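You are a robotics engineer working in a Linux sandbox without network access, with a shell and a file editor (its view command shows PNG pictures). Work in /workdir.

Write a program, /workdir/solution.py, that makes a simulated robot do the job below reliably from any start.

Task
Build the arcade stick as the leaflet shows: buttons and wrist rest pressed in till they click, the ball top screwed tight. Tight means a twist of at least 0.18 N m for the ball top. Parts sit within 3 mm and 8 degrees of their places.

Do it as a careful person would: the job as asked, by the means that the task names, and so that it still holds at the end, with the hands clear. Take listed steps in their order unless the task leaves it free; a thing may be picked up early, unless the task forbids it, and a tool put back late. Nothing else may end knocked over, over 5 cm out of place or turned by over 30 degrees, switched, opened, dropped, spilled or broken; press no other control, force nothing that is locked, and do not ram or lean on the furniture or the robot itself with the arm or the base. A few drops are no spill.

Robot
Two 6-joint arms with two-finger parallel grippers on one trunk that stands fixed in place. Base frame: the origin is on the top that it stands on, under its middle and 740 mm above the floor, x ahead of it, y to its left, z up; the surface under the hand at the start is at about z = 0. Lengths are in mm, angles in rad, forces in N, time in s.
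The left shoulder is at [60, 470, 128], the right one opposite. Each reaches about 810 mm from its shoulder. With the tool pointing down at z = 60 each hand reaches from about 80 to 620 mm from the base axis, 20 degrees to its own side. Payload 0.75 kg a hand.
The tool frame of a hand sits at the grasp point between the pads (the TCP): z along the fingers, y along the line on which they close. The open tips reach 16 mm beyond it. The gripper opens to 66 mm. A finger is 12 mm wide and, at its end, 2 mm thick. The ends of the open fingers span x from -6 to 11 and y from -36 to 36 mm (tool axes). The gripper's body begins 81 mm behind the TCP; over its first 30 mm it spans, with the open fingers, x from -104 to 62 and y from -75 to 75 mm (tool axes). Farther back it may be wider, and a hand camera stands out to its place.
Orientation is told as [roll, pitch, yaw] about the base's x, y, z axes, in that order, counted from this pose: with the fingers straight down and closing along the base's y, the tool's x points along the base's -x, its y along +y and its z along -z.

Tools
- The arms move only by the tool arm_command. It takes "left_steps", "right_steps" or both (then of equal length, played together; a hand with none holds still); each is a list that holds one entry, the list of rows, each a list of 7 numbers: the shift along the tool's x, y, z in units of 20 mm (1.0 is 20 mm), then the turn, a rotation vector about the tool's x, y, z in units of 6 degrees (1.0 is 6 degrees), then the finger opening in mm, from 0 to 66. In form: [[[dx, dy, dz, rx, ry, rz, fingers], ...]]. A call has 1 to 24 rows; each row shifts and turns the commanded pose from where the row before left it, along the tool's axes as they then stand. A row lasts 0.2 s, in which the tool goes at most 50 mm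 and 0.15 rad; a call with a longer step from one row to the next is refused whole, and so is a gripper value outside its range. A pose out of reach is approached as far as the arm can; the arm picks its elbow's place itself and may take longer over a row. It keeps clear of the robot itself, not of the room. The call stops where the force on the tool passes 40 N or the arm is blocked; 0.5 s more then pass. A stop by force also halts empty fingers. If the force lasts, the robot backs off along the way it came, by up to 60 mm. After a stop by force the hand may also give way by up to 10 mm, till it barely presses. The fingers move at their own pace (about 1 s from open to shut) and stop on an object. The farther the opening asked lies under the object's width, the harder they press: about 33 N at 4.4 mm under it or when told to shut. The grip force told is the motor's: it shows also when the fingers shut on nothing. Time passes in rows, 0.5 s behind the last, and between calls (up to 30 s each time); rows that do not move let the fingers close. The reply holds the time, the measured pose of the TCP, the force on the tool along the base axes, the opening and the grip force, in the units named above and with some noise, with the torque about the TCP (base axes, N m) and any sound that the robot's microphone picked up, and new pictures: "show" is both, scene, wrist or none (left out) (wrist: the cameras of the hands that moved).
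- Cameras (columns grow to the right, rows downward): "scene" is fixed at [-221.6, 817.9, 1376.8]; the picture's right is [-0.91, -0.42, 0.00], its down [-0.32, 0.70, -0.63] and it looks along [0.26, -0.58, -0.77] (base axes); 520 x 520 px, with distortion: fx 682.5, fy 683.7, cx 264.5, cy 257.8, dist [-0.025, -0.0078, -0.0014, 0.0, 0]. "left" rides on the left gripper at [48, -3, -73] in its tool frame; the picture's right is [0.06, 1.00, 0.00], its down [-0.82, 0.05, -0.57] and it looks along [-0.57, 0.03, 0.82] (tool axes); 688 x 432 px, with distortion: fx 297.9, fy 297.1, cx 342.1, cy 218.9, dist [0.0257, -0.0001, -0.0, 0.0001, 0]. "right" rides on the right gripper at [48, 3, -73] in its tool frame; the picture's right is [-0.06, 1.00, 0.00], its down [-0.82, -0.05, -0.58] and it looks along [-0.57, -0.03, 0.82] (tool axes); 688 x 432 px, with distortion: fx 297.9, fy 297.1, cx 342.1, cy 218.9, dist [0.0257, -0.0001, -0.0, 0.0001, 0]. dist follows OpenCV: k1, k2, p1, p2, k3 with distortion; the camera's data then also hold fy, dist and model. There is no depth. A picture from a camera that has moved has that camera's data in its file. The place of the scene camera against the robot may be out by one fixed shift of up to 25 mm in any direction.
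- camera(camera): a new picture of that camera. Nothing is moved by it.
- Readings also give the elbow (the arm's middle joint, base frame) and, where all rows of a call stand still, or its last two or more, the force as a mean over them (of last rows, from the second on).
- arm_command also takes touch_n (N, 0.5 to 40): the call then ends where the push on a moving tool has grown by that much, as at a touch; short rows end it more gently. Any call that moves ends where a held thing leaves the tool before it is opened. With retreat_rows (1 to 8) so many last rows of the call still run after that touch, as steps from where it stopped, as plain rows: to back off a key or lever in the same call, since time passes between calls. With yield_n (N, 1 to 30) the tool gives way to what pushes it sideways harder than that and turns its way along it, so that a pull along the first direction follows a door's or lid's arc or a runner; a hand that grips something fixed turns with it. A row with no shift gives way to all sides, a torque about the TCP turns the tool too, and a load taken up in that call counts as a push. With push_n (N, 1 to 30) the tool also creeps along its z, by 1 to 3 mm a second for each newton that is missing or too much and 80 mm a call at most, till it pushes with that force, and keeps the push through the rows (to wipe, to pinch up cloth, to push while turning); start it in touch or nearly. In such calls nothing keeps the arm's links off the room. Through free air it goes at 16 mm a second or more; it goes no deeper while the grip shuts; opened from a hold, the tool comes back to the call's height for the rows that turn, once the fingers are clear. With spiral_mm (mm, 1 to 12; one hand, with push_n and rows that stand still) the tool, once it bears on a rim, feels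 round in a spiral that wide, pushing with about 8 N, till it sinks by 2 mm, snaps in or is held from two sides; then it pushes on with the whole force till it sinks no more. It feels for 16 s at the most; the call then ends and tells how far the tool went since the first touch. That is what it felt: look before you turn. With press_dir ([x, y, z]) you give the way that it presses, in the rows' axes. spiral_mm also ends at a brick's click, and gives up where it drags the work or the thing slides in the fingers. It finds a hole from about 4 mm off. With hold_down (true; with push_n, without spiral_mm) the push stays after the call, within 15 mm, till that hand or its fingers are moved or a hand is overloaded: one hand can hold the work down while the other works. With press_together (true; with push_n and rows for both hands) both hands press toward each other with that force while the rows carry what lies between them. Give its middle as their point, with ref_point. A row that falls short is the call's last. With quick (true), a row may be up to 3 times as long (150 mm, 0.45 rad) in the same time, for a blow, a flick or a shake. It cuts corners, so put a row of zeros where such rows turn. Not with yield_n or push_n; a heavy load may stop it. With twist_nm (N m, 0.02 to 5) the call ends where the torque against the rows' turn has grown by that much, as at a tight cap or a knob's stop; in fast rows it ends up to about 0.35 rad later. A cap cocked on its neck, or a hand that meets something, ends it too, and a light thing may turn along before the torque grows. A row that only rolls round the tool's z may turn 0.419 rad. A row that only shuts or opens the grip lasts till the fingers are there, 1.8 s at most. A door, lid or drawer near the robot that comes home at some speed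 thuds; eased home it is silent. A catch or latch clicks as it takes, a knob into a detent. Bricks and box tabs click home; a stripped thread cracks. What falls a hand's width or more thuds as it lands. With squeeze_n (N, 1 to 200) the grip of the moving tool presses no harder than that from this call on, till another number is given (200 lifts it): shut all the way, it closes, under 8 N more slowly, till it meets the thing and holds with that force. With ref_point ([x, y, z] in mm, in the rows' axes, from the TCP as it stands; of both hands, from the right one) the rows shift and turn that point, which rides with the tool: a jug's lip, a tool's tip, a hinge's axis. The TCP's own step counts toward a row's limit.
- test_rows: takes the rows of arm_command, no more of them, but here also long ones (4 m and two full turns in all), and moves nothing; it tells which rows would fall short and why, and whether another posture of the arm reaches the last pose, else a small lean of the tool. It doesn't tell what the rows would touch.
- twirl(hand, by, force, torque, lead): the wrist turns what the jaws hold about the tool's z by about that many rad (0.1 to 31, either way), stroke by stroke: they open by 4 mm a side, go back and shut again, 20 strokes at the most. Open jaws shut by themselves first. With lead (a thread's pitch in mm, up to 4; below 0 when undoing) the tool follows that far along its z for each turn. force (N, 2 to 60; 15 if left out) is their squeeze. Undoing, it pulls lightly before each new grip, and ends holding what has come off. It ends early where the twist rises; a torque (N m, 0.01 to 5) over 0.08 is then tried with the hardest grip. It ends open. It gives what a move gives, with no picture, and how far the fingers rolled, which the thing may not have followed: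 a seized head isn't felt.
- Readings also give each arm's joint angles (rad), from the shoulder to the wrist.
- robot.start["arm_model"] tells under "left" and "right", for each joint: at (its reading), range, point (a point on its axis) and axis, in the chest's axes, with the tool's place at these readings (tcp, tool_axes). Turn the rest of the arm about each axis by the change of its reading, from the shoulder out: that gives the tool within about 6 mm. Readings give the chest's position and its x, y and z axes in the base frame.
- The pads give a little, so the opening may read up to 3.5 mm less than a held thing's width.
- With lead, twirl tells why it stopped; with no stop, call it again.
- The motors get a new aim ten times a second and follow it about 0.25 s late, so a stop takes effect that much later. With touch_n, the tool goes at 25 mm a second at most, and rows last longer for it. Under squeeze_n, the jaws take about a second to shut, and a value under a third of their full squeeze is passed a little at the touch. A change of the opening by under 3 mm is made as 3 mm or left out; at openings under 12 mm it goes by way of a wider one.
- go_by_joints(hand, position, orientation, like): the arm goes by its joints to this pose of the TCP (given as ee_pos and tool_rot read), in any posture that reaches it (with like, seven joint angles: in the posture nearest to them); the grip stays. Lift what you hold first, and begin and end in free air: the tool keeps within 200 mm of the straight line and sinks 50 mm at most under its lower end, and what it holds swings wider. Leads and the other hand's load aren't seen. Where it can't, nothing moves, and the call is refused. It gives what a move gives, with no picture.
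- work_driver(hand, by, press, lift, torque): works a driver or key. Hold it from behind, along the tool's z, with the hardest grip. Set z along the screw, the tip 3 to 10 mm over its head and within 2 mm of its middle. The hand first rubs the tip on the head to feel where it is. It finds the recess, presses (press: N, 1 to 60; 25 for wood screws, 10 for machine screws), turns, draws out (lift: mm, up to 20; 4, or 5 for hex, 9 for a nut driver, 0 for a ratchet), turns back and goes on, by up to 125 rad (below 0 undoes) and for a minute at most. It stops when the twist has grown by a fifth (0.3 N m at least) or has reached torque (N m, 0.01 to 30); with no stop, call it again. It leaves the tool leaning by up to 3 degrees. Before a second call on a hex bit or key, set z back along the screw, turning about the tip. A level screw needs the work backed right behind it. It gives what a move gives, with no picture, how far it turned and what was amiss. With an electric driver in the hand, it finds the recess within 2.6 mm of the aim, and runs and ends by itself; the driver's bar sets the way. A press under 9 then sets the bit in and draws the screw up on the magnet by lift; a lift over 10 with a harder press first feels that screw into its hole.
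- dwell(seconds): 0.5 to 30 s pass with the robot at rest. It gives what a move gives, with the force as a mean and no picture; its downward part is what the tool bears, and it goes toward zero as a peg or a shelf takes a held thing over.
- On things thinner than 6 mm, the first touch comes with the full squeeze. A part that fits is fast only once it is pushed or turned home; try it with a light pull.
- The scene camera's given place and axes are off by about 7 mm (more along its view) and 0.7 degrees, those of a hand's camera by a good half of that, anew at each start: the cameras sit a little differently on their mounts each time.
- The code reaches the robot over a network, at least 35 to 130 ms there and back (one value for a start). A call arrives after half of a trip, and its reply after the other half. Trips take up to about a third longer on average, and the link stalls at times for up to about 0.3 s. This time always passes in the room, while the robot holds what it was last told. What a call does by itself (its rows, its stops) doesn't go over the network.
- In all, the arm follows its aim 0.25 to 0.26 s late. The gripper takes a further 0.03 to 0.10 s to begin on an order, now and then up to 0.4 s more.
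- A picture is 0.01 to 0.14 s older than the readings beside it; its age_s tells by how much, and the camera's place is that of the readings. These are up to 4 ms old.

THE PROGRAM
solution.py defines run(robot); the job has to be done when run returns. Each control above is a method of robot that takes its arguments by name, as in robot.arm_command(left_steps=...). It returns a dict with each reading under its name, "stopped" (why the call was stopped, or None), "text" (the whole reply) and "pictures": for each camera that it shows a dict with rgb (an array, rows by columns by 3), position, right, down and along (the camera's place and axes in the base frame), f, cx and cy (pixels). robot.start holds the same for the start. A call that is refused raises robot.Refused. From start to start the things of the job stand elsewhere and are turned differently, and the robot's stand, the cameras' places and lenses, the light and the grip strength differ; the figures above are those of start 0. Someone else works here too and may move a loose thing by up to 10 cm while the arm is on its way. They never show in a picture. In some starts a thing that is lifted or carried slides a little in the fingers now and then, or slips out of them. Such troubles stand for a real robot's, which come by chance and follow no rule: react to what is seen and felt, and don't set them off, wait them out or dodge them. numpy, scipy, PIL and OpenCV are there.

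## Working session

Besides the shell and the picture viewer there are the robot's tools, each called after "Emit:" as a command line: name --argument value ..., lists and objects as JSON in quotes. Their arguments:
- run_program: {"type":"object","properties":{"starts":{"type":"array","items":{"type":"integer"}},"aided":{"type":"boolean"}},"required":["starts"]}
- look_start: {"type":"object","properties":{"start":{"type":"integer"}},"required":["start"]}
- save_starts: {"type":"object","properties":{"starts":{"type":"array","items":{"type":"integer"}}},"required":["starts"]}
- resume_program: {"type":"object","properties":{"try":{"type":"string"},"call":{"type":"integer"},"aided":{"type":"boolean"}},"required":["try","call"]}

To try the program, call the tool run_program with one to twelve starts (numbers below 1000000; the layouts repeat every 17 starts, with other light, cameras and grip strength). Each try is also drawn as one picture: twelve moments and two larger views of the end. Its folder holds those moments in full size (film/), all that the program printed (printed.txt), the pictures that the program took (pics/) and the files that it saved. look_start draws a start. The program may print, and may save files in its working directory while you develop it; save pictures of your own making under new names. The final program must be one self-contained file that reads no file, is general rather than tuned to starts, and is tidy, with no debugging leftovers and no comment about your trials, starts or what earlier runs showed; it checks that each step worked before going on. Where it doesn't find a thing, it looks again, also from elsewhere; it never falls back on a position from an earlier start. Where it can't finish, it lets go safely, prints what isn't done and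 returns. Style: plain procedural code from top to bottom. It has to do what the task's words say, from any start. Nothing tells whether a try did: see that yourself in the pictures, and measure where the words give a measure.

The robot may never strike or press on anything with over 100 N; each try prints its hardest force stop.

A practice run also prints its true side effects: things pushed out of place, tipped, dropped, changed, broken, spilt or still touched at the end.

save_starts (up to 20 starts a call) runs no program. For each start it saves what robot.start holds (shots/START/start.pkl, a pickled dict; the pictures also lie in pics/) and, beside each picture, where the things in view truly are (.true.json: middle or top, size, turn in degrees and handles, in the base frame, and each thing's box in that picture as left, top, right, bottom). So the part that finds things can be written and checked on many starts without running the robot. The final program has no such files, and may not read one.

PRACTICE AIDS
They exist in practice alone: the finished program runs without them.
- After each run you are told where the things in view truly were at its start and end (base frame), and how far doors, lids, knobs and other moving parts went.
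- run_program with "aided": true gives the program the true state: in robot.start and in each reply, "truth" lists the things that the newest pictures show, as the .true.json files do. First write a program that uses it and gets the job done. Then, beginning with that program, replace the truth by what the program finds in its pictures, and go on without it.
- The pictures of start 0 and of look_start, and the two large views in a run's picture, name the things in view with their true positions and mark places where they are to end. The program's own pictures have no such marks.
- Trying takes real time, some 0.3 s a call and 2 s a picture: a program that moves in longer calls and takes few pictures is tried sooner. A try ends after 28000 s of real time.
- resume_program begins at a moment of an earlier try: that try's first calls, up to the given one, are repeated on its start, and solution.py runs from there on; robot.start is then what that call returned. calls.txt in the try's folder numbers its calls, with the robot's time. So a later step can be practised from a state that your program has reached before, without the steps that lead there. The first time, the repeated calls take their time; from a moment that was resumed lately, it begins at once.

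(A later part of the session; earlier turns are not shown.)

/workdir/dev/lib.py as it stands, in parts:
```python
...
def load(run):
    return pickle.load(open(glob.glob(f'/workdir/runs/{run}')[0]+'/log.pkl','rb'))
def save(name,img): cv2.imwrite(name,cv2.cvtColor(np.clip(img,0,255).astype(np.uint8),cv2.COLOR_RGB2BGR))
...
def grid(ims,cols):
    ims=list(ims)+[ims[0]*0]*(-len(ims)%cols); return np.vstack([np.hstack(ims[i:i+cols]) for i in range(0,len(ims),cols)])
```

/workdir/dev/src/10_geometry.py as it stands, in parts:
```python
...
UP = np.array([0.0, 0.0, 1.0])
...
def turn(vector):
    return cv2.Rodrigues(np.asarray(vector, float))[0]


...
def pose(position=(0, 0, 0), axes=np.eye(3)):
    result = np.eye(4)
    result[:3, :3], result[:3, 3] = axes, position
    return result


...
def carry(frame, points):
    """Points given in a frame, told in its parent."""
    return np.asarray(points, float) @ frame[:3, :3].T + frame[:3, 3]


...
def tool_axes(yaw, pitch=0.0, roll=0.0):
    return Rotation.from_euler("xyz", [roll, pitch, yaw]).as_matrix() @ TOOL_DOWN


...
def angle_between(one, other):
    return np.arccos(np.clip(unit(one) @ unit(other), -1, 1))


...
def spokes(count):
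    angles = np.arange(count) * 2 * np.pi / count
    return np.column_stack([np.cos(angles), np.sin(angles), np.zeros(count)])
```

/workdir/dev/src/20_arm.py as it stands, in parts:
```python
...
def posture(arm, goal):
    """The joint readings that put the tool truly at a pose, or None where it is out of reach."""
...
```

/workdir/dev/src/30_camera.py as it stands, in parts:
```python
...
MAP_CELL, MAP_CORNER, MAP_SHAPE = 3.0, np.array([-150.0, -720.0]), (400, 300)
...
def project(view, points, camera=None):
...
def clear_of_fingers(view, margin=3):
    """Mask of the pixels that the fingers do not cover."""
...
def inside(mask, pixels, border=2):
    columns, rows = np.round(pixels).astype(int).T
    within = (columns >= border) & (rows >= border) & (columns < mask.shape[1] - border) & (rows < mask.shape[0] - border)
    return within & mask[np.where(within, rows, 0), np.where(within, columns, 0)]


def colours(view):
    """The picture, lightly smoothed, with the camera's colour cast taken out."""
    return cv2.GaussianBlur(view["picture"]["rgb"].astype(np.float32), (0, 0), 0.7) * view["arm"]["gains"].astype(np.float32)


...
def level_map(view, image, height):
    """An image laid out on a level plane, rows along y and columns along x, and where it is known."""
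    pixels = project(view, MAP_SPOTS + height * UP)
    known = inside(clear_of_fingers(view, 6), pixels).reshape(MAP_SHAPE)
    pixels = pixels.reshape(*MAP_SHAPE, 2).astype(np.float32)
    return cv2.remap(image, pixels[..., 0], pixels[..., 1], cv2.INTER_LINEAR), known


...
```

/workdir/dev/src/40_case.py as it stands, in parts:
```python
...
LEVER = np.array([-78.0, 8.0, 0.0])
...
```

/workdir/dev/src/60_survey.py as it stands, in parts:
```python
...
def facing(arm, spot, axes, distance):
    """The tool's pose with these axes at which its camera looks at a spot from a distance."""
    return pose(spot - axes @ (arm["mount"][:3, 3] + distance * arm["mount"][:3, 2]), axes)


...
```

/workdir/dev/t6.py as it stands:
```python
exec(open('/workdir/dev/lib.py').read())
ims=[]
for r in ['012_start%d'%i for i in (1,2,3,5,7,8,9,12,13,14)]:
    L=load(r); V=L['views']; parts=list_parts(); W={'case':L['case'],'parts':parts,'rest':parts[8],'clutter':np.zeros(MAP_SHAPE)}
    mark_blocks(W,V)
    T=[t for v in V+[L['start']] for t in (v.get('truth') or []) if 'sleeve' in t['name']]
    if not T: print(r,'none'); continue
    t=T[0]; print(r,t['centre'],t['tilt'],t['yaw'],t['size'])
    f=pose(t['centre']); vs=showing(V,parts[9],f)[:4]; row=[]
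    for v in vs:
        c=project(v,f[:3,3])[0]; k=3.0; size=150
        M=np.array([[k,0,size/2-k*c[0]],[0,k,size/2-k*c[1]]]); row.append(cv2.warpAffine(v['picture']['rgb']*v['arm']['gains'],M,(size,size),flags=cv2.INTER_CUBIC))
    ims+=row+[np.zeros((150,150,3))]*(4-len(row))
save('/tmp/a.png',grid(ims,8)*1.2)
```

View /tmp/a.png

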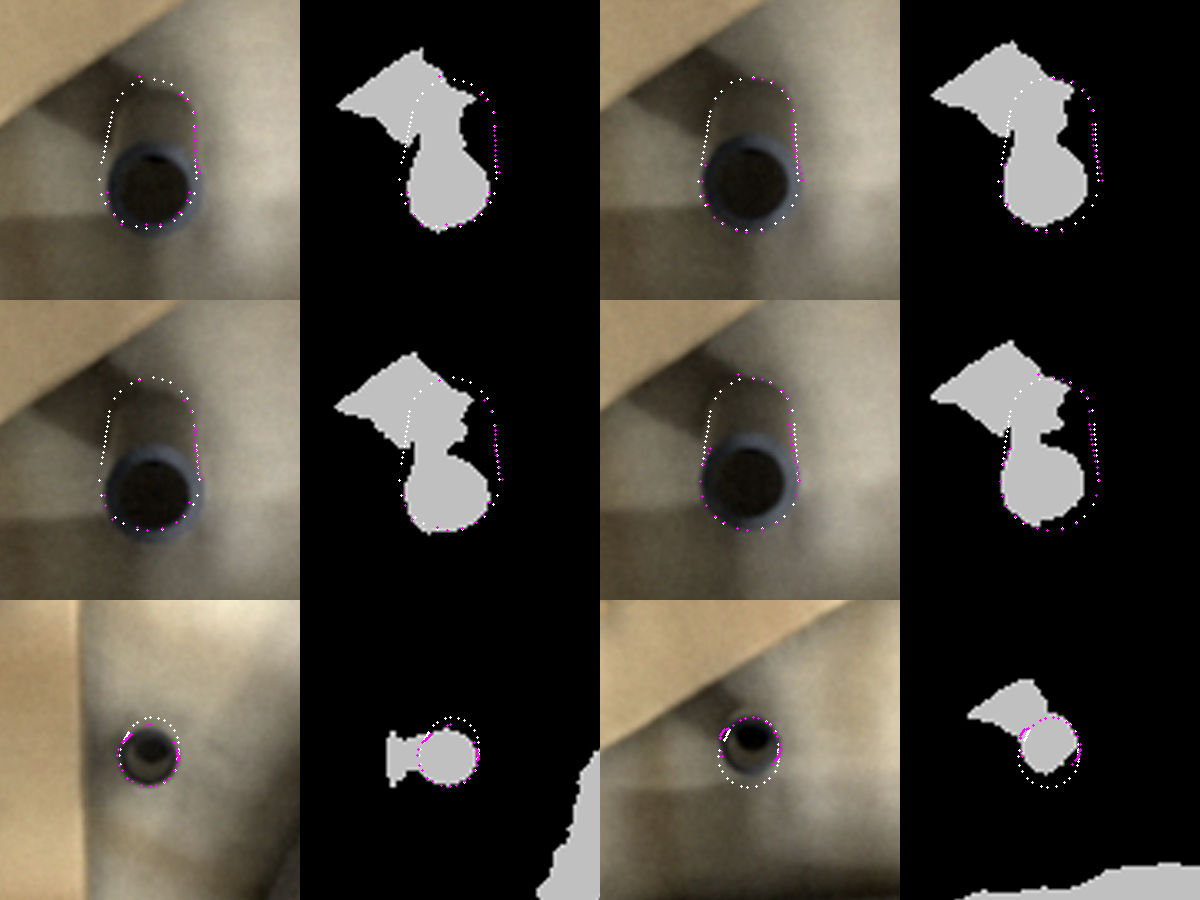

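```bash
cd /workdir && python3 - <<'E'
s=open('dev/lib.py').read()
s=s.replace("""    return pickle.load(open(glob.glob(f'/workdir/runs/{run}')[0]+'/log.pkl','rb'))""","""    L=pickle.load(open(glob.glob(f'/workdir/runs/{run}')[0]+'/log.pkl','rb'))
    for v in L['views']: v['layers']={}
    return L""")
open('dev/lib.py','w').write(s)
E
python3 dev/t6.py
```

```text
012_start1 [319.0, -327.0, 13.0] 0 133.0 [13.0, 13.0, 27.0]
012_start2 [193.0, -248.0, 13.0] 0 47.0 [13.0, 13.0, 27.0]
012_start3 [488.0, -171.0, 13.0] 0 124.0 [13.0, 13.0, 27.0]
012_start5 [450.0, -146.0, 13.0] 0 126.0 [13.0, 13.0, 27.0]
012_start7 [461.0, -268.0, 29.0] 0 -170.0 [13.0, 13.0, 27.0]
012_start8 [431.0, -198.0, 6.0] 90 -84.0 [13.0, 13.0, 27.0]
012_start9 [400.0, -393.0, 13.0] 0 177.0 [13.0, 13.0, 27.0]
012_start12 [295.0, -423.0, 13.0] 0 45.0 [13.0, 13.0, 27.0]
012_start13 [140.0, -302.0, 13.0] 0 -141.0 [13.0, 13.0, 27.0]
012_start14 [222.0, -422.0, 13.0] 0 -138.0 [13.0, 13.0, 27.0]
```

View /tmp/a.png

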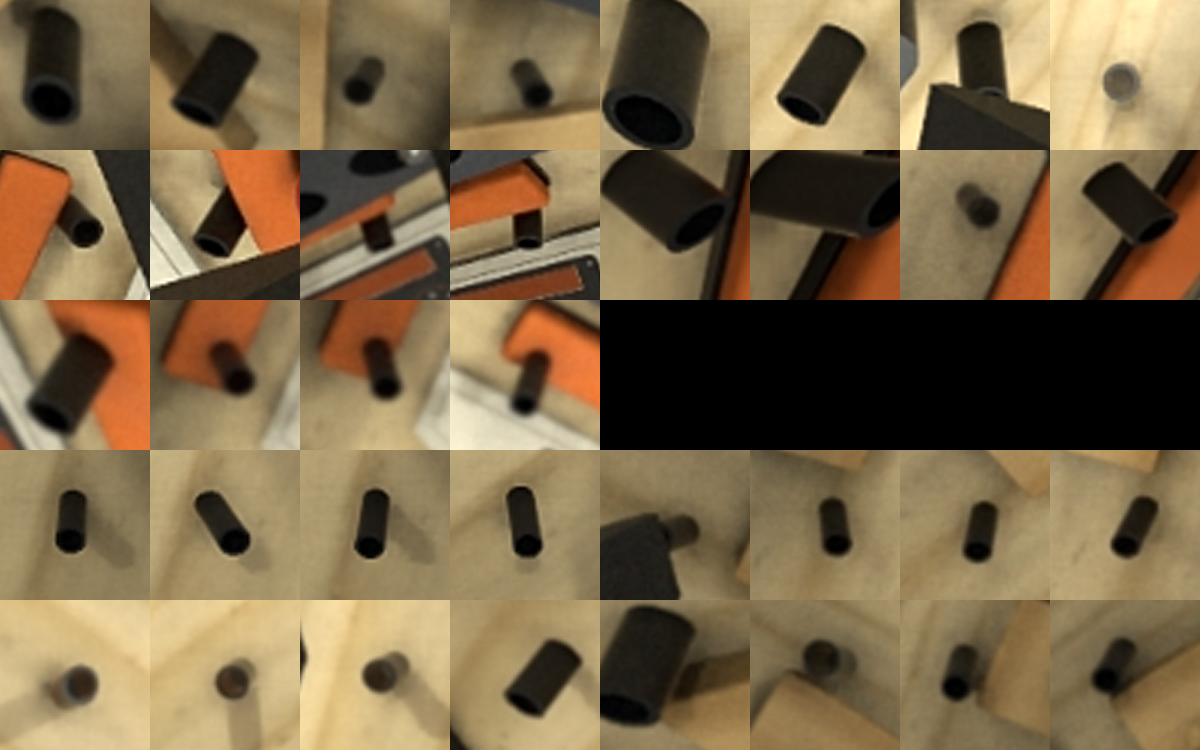

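```bash
cd /workdir && cat > dev/t6.py <<'E'
exec(open('/workdir/dev/lib.py').read())
ims=[]
def crops(V,p,n,mm=45):
    vs=[v for v in V if inside(clear_of_fingers(v),project(v,p+10*spokes(6)),15).all()]
    vs=sorted(vs,key=lambda v:np.linalg.norm(v['camera'][:3,3]-p))[:n]; row=[]
    for v in vs:
        c=project(v,p)[0]; size=280; k=size/2/(mm*298/np.linalg.norm(v['camera'][:3,3]-p))
        M=np.array([[k,0,size/2-k*c[0]],[0,k,size/2-k*c[1]]]); row.append(cv2.warpAffine(v['picture']['rgb']*v['arm']['gains'],M,(size,size),flags=cv2.INTER_CUBIC))
    return row
for r in ('012_start2','012_start13'):
    L=load(r); V=L['views']
    ims+=crops(V,carry(L['case'],LEVER+20*UP),2,32)
for r in ('012_start2','012_start13'):
    L=load(r); V=L['views']
    t=[t for v in V for t in v['truth'] if 'disc' in t['name']][0]; ims+=crops(V,np.array(t['centre']),2,100)
for r in ('012_start5','012_start9'):
    L=load(r); V=L['views']
    t=[t for v in V for t in v['truth'] if 'ball' in t['name']][0]; print(t); ims+=crops(V,np.array(t['centre']),2,30)
save('/tmp/a.png',grid(ims,4)*1.2)
print(L['start']['arm_model']['right']['range'])
print({t['name'] for v in V for t in v['truth']})
E
python3 dev/t6.py
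```

```text
{'name': 'ball top', 'centre': [337.0, -478.0, 17.0], 'size': [34.0, 34.0, 33.0], 'yaw': -13.0, 'tilt': 145, 'foot_top_z': [-10.0, 44.0]}
{'name': 'ball top', 'centre': [469.0, -312.0, 17.0], 'size': [34.0, 34.0, 33.0], 'yaw': -105.0, 'tilt': 145, 'foot_top_z': [-10.0, 44.0]}
[[-3.05433, 3.05433], [-1.81514, 1.22173], [0.0, 0.0], [0.03491, 3.10669], [-3.05433, 3.05433], [-1.8326, 2.19911], [-3.05433, 3.05433]]
{'lever sleeve', 'processor', 'dust disc', 'arcade stick case', 'wrist rest', 'solid state drive', 'ball top', 'thumb nut', 'memory bar', 'peg holder', 'arcade button', 'menu button'}
```

View /tmp/a.png

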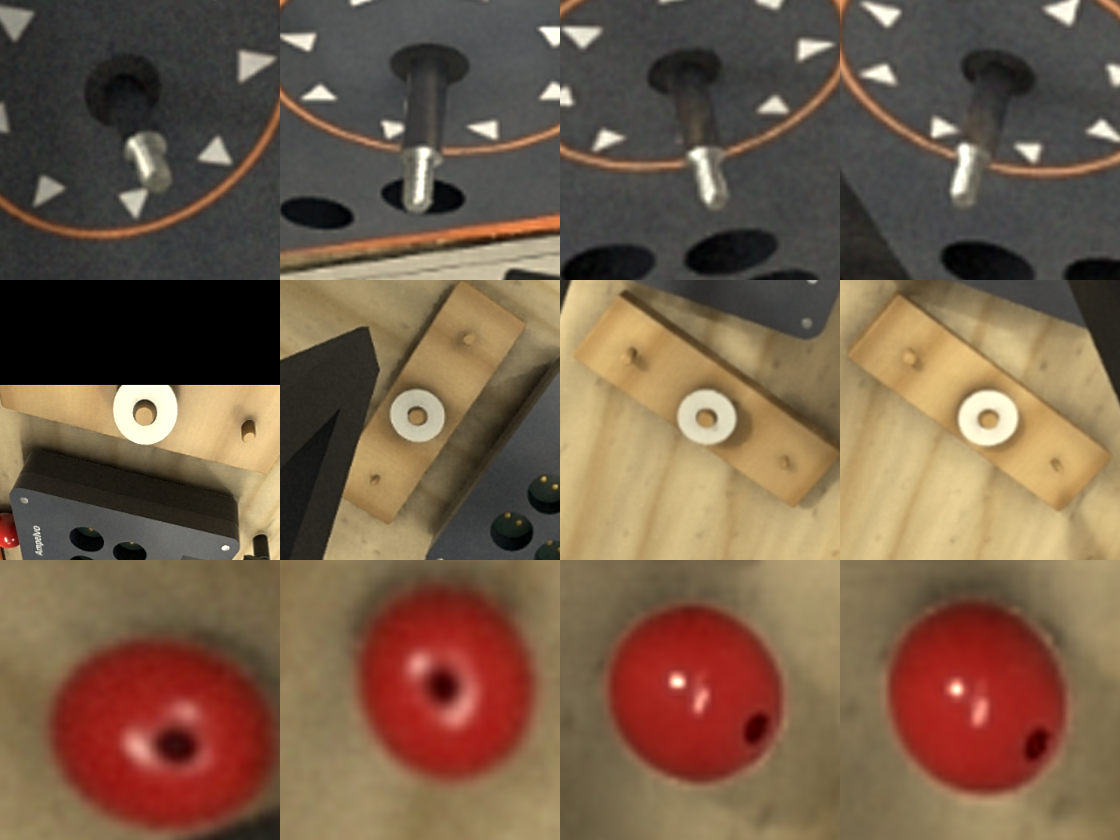

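```bash
cd /workdir
cat > dev/t7.py <<'E'
exec(open('/workdir/dev/lib.py').read())
L=load('017_start1'); R,Lf=L['arms']['right'],L['arms']['left']
out=[]
for x,y,z in product((250,300,350),(-60,0,60),(220,280)):
  spot=np.array([x,y,z],float)
  for yaw,pitch in product(np.radians((-135,-120,-105,-90,-75,60,75,90,105,120)),(-1.2,-1.0,-0.8,0.8,1.0,1.2)):
    ax=tool_axes(yaw,pitch)
    if ax[1,2]<0.3: continue
    js=[posture(R,pose(spot,ax@turn(UP*r))) for r in (0,-2.0,2.0)]
    if any(j is None for j in js): continue
    best=None
    for ly,lp in product(np.radians(np.arange(-180,180,15)),(-0.4,-0.6,-0.8,-1.0,-1.2)):
        g=facing(Lf,spot,tool_axes(ly,lp),190); j=posture(Lf,g)
        if j is None or j[4]<0.35: continue
        a=np.degrees(angle_between(ax[:,2],(g@Lf['mount'])[:3,3]-spot))
        if best is None or abs(a-30)<abs(best[0]-30): best=(a,np.degrees(ly),lp,j,g[:3,3])
    if best and best[0]<40 and js[0][4]>0.35: out.append((abs(js[0][5]),spot,round(np.degrees(yaw)),pitch,js[0],best))
for o in sorted(out,key=lambda o:o[0])[:25]: print(o[1:5],round(o[5][0]),o[5][1].round(),*o[5][2:])
print(len(out))
E
python3 dev/t7.py; python3 - <<'E'
import json,glob
for n in (8,7,2,3):
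    T={}
    for f in glob.glob(f'/workdir/shots/{n}/**/*.true.json',recursive=True):
        d=json.load(open(f)); d=d if isinstance(d,list) else d.get('things',d)
        for t in d: T[t['name']]=t
    for k in ('arcade stick case','wrist rest','lever sleeve','ball top','peg holder'):
        if k in T: print(n,k,T[k].get('centre'),T[k].get('yaw'),T[k].get('size'),T[k].get('tilt'))
E
```

```text
(array([350.,   0., 280.]), 60, -0.8, array([ 1. ,  0.2,  1.4,  0.1,  0.8, -0. ])) 30 -120.0 -1.2 [ 0.5  0.5  1.3  1.1  1.6 -1.7] [399.6  94.3 251. ]
(array([350.,   0., 220.]), 60, -0.8, array([ 1. ,  0.2,  1.6,  0.1,  0.6, -0. ])) 30 -120.0 -1.2 [ 0.5  0.5  1.4  1.1  1.5 -1.9] [399.6  94.3 191. ]
(array([300., -60., 280.]), 60, -1.0, array([ 1. , -0.2,  1.9,  0. ,  0.4,  0. ])) 30 -120.0 -1.0 [ 0.7  0.4  1.2  0.9  1.5 -1.5] [351.4  37.5 272.8]
(array([300., -60., 220.]), 60, -0.8, array([ 1. , -0.1,  1.9,  0. ,  0.6,  0. ])) 30 -120.0 -1.2 [ 0.7  0.5  1.4  1.2  1.4 -1.9] [349.6  34.3 191. ]
(array([300., -60., 280.]), 60, -0.8, array([ 1. , -0.1,  1.7,  0. ,  0.8,  0. ])) 30 -120.0 -1.2 [ 0.7  0.4  1.3  1.1  1.4 -1.7] [349.6  34.3 251. ]
(array([350.,   0., 280.]), 60, -1.0, array([ 1. ,  0.1,  1.6,  0.1,  0.5, -0. ])) 30 -120.0 -1.0 [ 0.5  0.4  1.1  0.9  1.6 -1.6] [401.4  97.5 272.8]
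(array([350.,  60., 280.]), 60, -0.8, array([ 1.1,  0.4,  1.1, -0. ,  0.9,  0.1])) 30 -120.0 -1.2 [ 0.4  0.4  1.4  1.1  1.7 -1.8] [399.6 154.3 251. ]
(array([350.,  60., 220.]), 60, -0.8, array([ 1.1,  0.4,  1.3, -0. ,  0.7,  0.1])) 30 -120.0 -1.2 [ 0.4  0.4  1.5  1.1  1.6 -2. ] [399.6 154.3 191. ]
(array([250.,  60., 280.]), 75, -0.8, array([ 1.2,  0.2,  1.3,  0.1,  0.8, -0.1])) 30 -105.0 -1.2 [ 0.5 -0.2  2.1  1.2  1.3 -1.8] [273.5 163.9 251. ]
(array([350.,  60., 280.]), 60, -1.0, array([ 1.1,  0.3,  1.3, -0. ,  0.6,  0.1])) 30 -120.0 -1.0 [ 0.4  0.3  1.3  0.9  1.7 -1.7] [401.4 157.5 272.8]
(array([350.,  60., 220.]), 60, -1.0, array([ 1.1,  0.3,  1.5, -0.1,  0.4,  0.1])) 30 -120.0 -1.0 [ 0.4  0.4  1.4  0.9  1.6 -1.8] [401.4 157.5 212.8]
(array([250.,  60., 220.]), 75, -0.8, array([ 1.2,  0.2,  1.5,  0.2,  0.6, -0.1])) 30 -105.0 -1.2 [ 0.5 -0.1  2.2  1.3  1.2 -2.1] [273.5 163.9 191. ]
(array([350., -60., 280.]), 60, -0.8, array([ 0.9,  0. ,  1.6,  0.2,  0.8, -0.1])) 30 -120.0 -1.2 [ 0.6  0.6  1.1  1.1  1.5 -1.6] [399.6  34.3 251. ]
(array([300.,   0., 280.]), 60, -0.8, array([ 1.1,  0.1,  1.5, -0.1,  0.8,  0.1])) 30 -120.0 -1.2 [ 0.5  0.3  1.5  1.1  1.5 -1.8] [349.6  94.3 251. ]
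(array([300.,   0., 220.]), 60, -0.8, array([ 1.1,  0.1,  1.7, -0.1,  0.6,  0.2])) 30 -120.0 -1.2 [ 0.5  0.4  1.6  1.1  1.4 -2. ] [349.6  94.3 191. ]
(array([350., -60., 220.]), 60, -0.8, array([ 0.9,  0. ,  1.8,  0.2,  0.6, -0.2])) 30 -120.0 -1.2 [ 0.6  0.6  1.2  1.1  1.4 -1.8] [399.6  34.3 191. ]
(array([250.,   0., 280.]), 75, -0.8, array([ 1.1,  0. ,  1.6,  0.2,  0.8, -0.2])) 30 -105.0 -1.2 [ 0.7 -0.1  2.   1.2  1.1 -1.8] [273.5 103.9 251. ]
(array([250.,  60., 280.]), 75, -1.0, array([ 1.2,  0.1,  1.5,  0.2,  0.5, -0.2])) 30 -105.0 -1.0 [ 0.5 -0.2  1.9  0.9  1.3 -1.6] [274.4 167.4 272.8]
(array([300.,   0., 280.]), 60, -1.0, array([ 1.1,  0. ,  1.7, -0.1,  0.5,  0.2])) 30 -120.0 -1.0 [ 0.6  0.3  1.4  0.9  1.5 -1.6] [351.4  97.5 272.8]
(array([300.,  60., 280.]), 60, -0.8, array([ 1.2,  0.3,  1.2, -0.1,  0.9,  0.2])) 30 -120.0 -1.2 [ 0.4  0.2  1.6  1.1  1.6 -1.9] [349.6 154.3 251. ]
(array([300.,  60., 280.]), 75, -0.8, array([ 1.1,  0.3,  1.2,  0.2,  0.9, -0.2])) 30 -105.0 -1.2 [ 0.4 -0.   1.9  1.2  1.3 -1.9] [323.5 163.9 251. ]
(array([250., -60., 280.]), 60, -0.8, array([ 1.2, -0.2,  1.8, -0.1,  0.8,  0.2])) 30 -120.0 -1.2 [ 0.7  0.3  1.5  1.2  1.3 -1.7] [299.6  34.3 251. ]
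(array([300.,  60., 220.]), 60, -0.8, array([ 1.2,  0.3,  1.4, -0.1,  0.7,  0.3])) 30 -120.0 -1.2 [ 0.4  0.3  1.7  1.1  1.5 -2. ] [349.6 154.3 191. ]
(array([250.,   0., 220.]), 75, -0.8, array([ 1.1,  0. ,  1.7,  0.2,  0.6, -0.3])) 30 -105.0 -1.2 [ 0.7  0.   2.1  1.3  1.1 -2. ] [273.5 103.9 191. ]
(array([350., -60., 280.]), 60, -1.0, array([ 0.9, -0.1,  1.8,  0.3,  0.5, -0.3])) 30 -120.0 -1.0 [ 0.6  0.6  0.9  0.9  1.6 -1.4] [401.4  37.5 272.8]
346
8 arcade stick case [283.0, -156.0, 44.0] 5.0 [260.0, 180.0, 87.0] 0
8 wrist rest [457.0, -150.0, 8.0] -87.0 [199.0, 29.0, 16.0] 0
8 lever sleeve [431.0, -198.0, 6.0] -84.0 [13.0, 13.0, 27.0] 90
8 ball top [385.0, -401.0, 16.0] 93.0 [34.0, 34.0, 33.0] 0
8 peg holder [307.0, -327.0, 17.0] -81.0 [56.0, 190.0, 33.0] 0
7 arcade stick case [310.0, -150.0, 44.0] -90.0 [260.0, 180.0, 87.0] 0
7 wrist rest [459.0, -185.0, 8.0] -92.0 [199.0, 29.0, 16.0] 0
7 lever sleeve [461.0, -268.0, 29.0] -170.0 [13.0, 13.0, 27.0] 0
7 ball top [167.0, -137.0, 16.0] 26.0 [34.0, 34.0, 33.0] 0
7 peg holder [308.0, -358.0, 17.0] -106.0 [56.0, 190.0, 33.0] 0
2 arcade stick case [324.0, -161.0, 44.0] -91.0 [260.0, 180.0, 87.0] 0
2 wrist rest [473.0, -162.0, 8.0] -95.0 [199.0, 29.0, 16.0] 0
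2 lever sleeve [193.0, -248.0, 13.0] 47.0 [13.0, 13.0, 27.0] 0
2 ball top [439.0, -202.0, 17.0] -34.0 [34.0, 34.0, 33.0] 69
3 arcade stick case [310.0, -150.0, 44.0] -90.0 [260.0, 180.0, 87.0] 0
3 wrist rest [459.0, -252.0, 8.0] -95.0 [199.0, 29.0, 16.0] 0
3 lever sleeve [488.0, -171.0, 13.0] 124.0 [13.0, 13.0, 27.0] 0
3 ball top [433.0, -196.0, 17.0] -111.0 [34.0, 34.0, 33.0] 1
3 peg holder [312.0, -372.0, 17.0] -110.0 [56.0, 190.0, 33.0] 0
```

```bash
cd /workdir && cat > dev/t6.py <<'E'
exec(open('/workdir/dev/lib.py').read())
ims=[]
def find_board(views, peg):
    tint, known = np.zeros((2, *MAP_SHAPE), np.float32)
    for view in views:
        image, clear = level_map(view, colours(view), 12.0)
        red, green, blue = image.transpose(2, 0, 1) + 2
        clear &= (blue < 0.73 * red) & (blue > 0.35 * red) & (green > 0.65 * red) & (green > 50)
        tint, known = tint + clear * (red - green) / (red + green), known + clear
    tint/=known+1e-3
    return tint,known
for r in ['012_start%d'%i for i in (1,2,3,5,7,8,9,12,13,14)]:
    L=load(r); V=L['views']
    t=[t for v in V for t in v['truth'] if 'disc' in t['name']][0]; p=[t for v in V for t in v['truth'] if 'peg' in t['name']][0]
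    print(r,t['centre'],p['centre'],p['yaw'])
    tint,known=find_board(V,None); c,rw=np.round((np.array(t['centre'][:2])-MAP_CORNER)/3).astype(int)
    ims.append(cv2.resize(np.repeat(tint[rw-45:rw+45,c-45:c+45,None],3,2)*1600,(240,240)))
save('/tmp/a.png',grid(ims,5))
E
python3 dev/t6.py
```

```text
012_start1 [294.0, -390.0, 28.0] [294.0, -390.0, 17.0] -62.0
012_start2 [324.0, -351.0, 28.0] [324.0, -351.0, 17.0] -91.0
012_start3 [312.0, -372.0, 28.0] [312.0, -372.0, 17.0] -110.0
012_start5 [291.0, -387.0, 28.0] [291.0, -387.0, 17.0] -93.0
012_start7 [308.0, -358.0, 28.0] [308.0, -358.0, 17.0] -106.0
012_start8 [307.0, -327.0, 28.0] [307.0, -327.0, 17.0] -81.0
012_start9 [200.0, -343.0, 28.0] [200.0, -343.0, 17.0] -94.0
012_start12 [204.0, -365.0, 28.0] [204.0, -365.0, 17.0] -92.0
012_start13 [361.0, -377.0, 28.0] [361.0, -377.0, 17.0] -108.0
012_start14 [329.0, -412.0, 28.0] [329.0, -412.0, 17.0] -93.0
```

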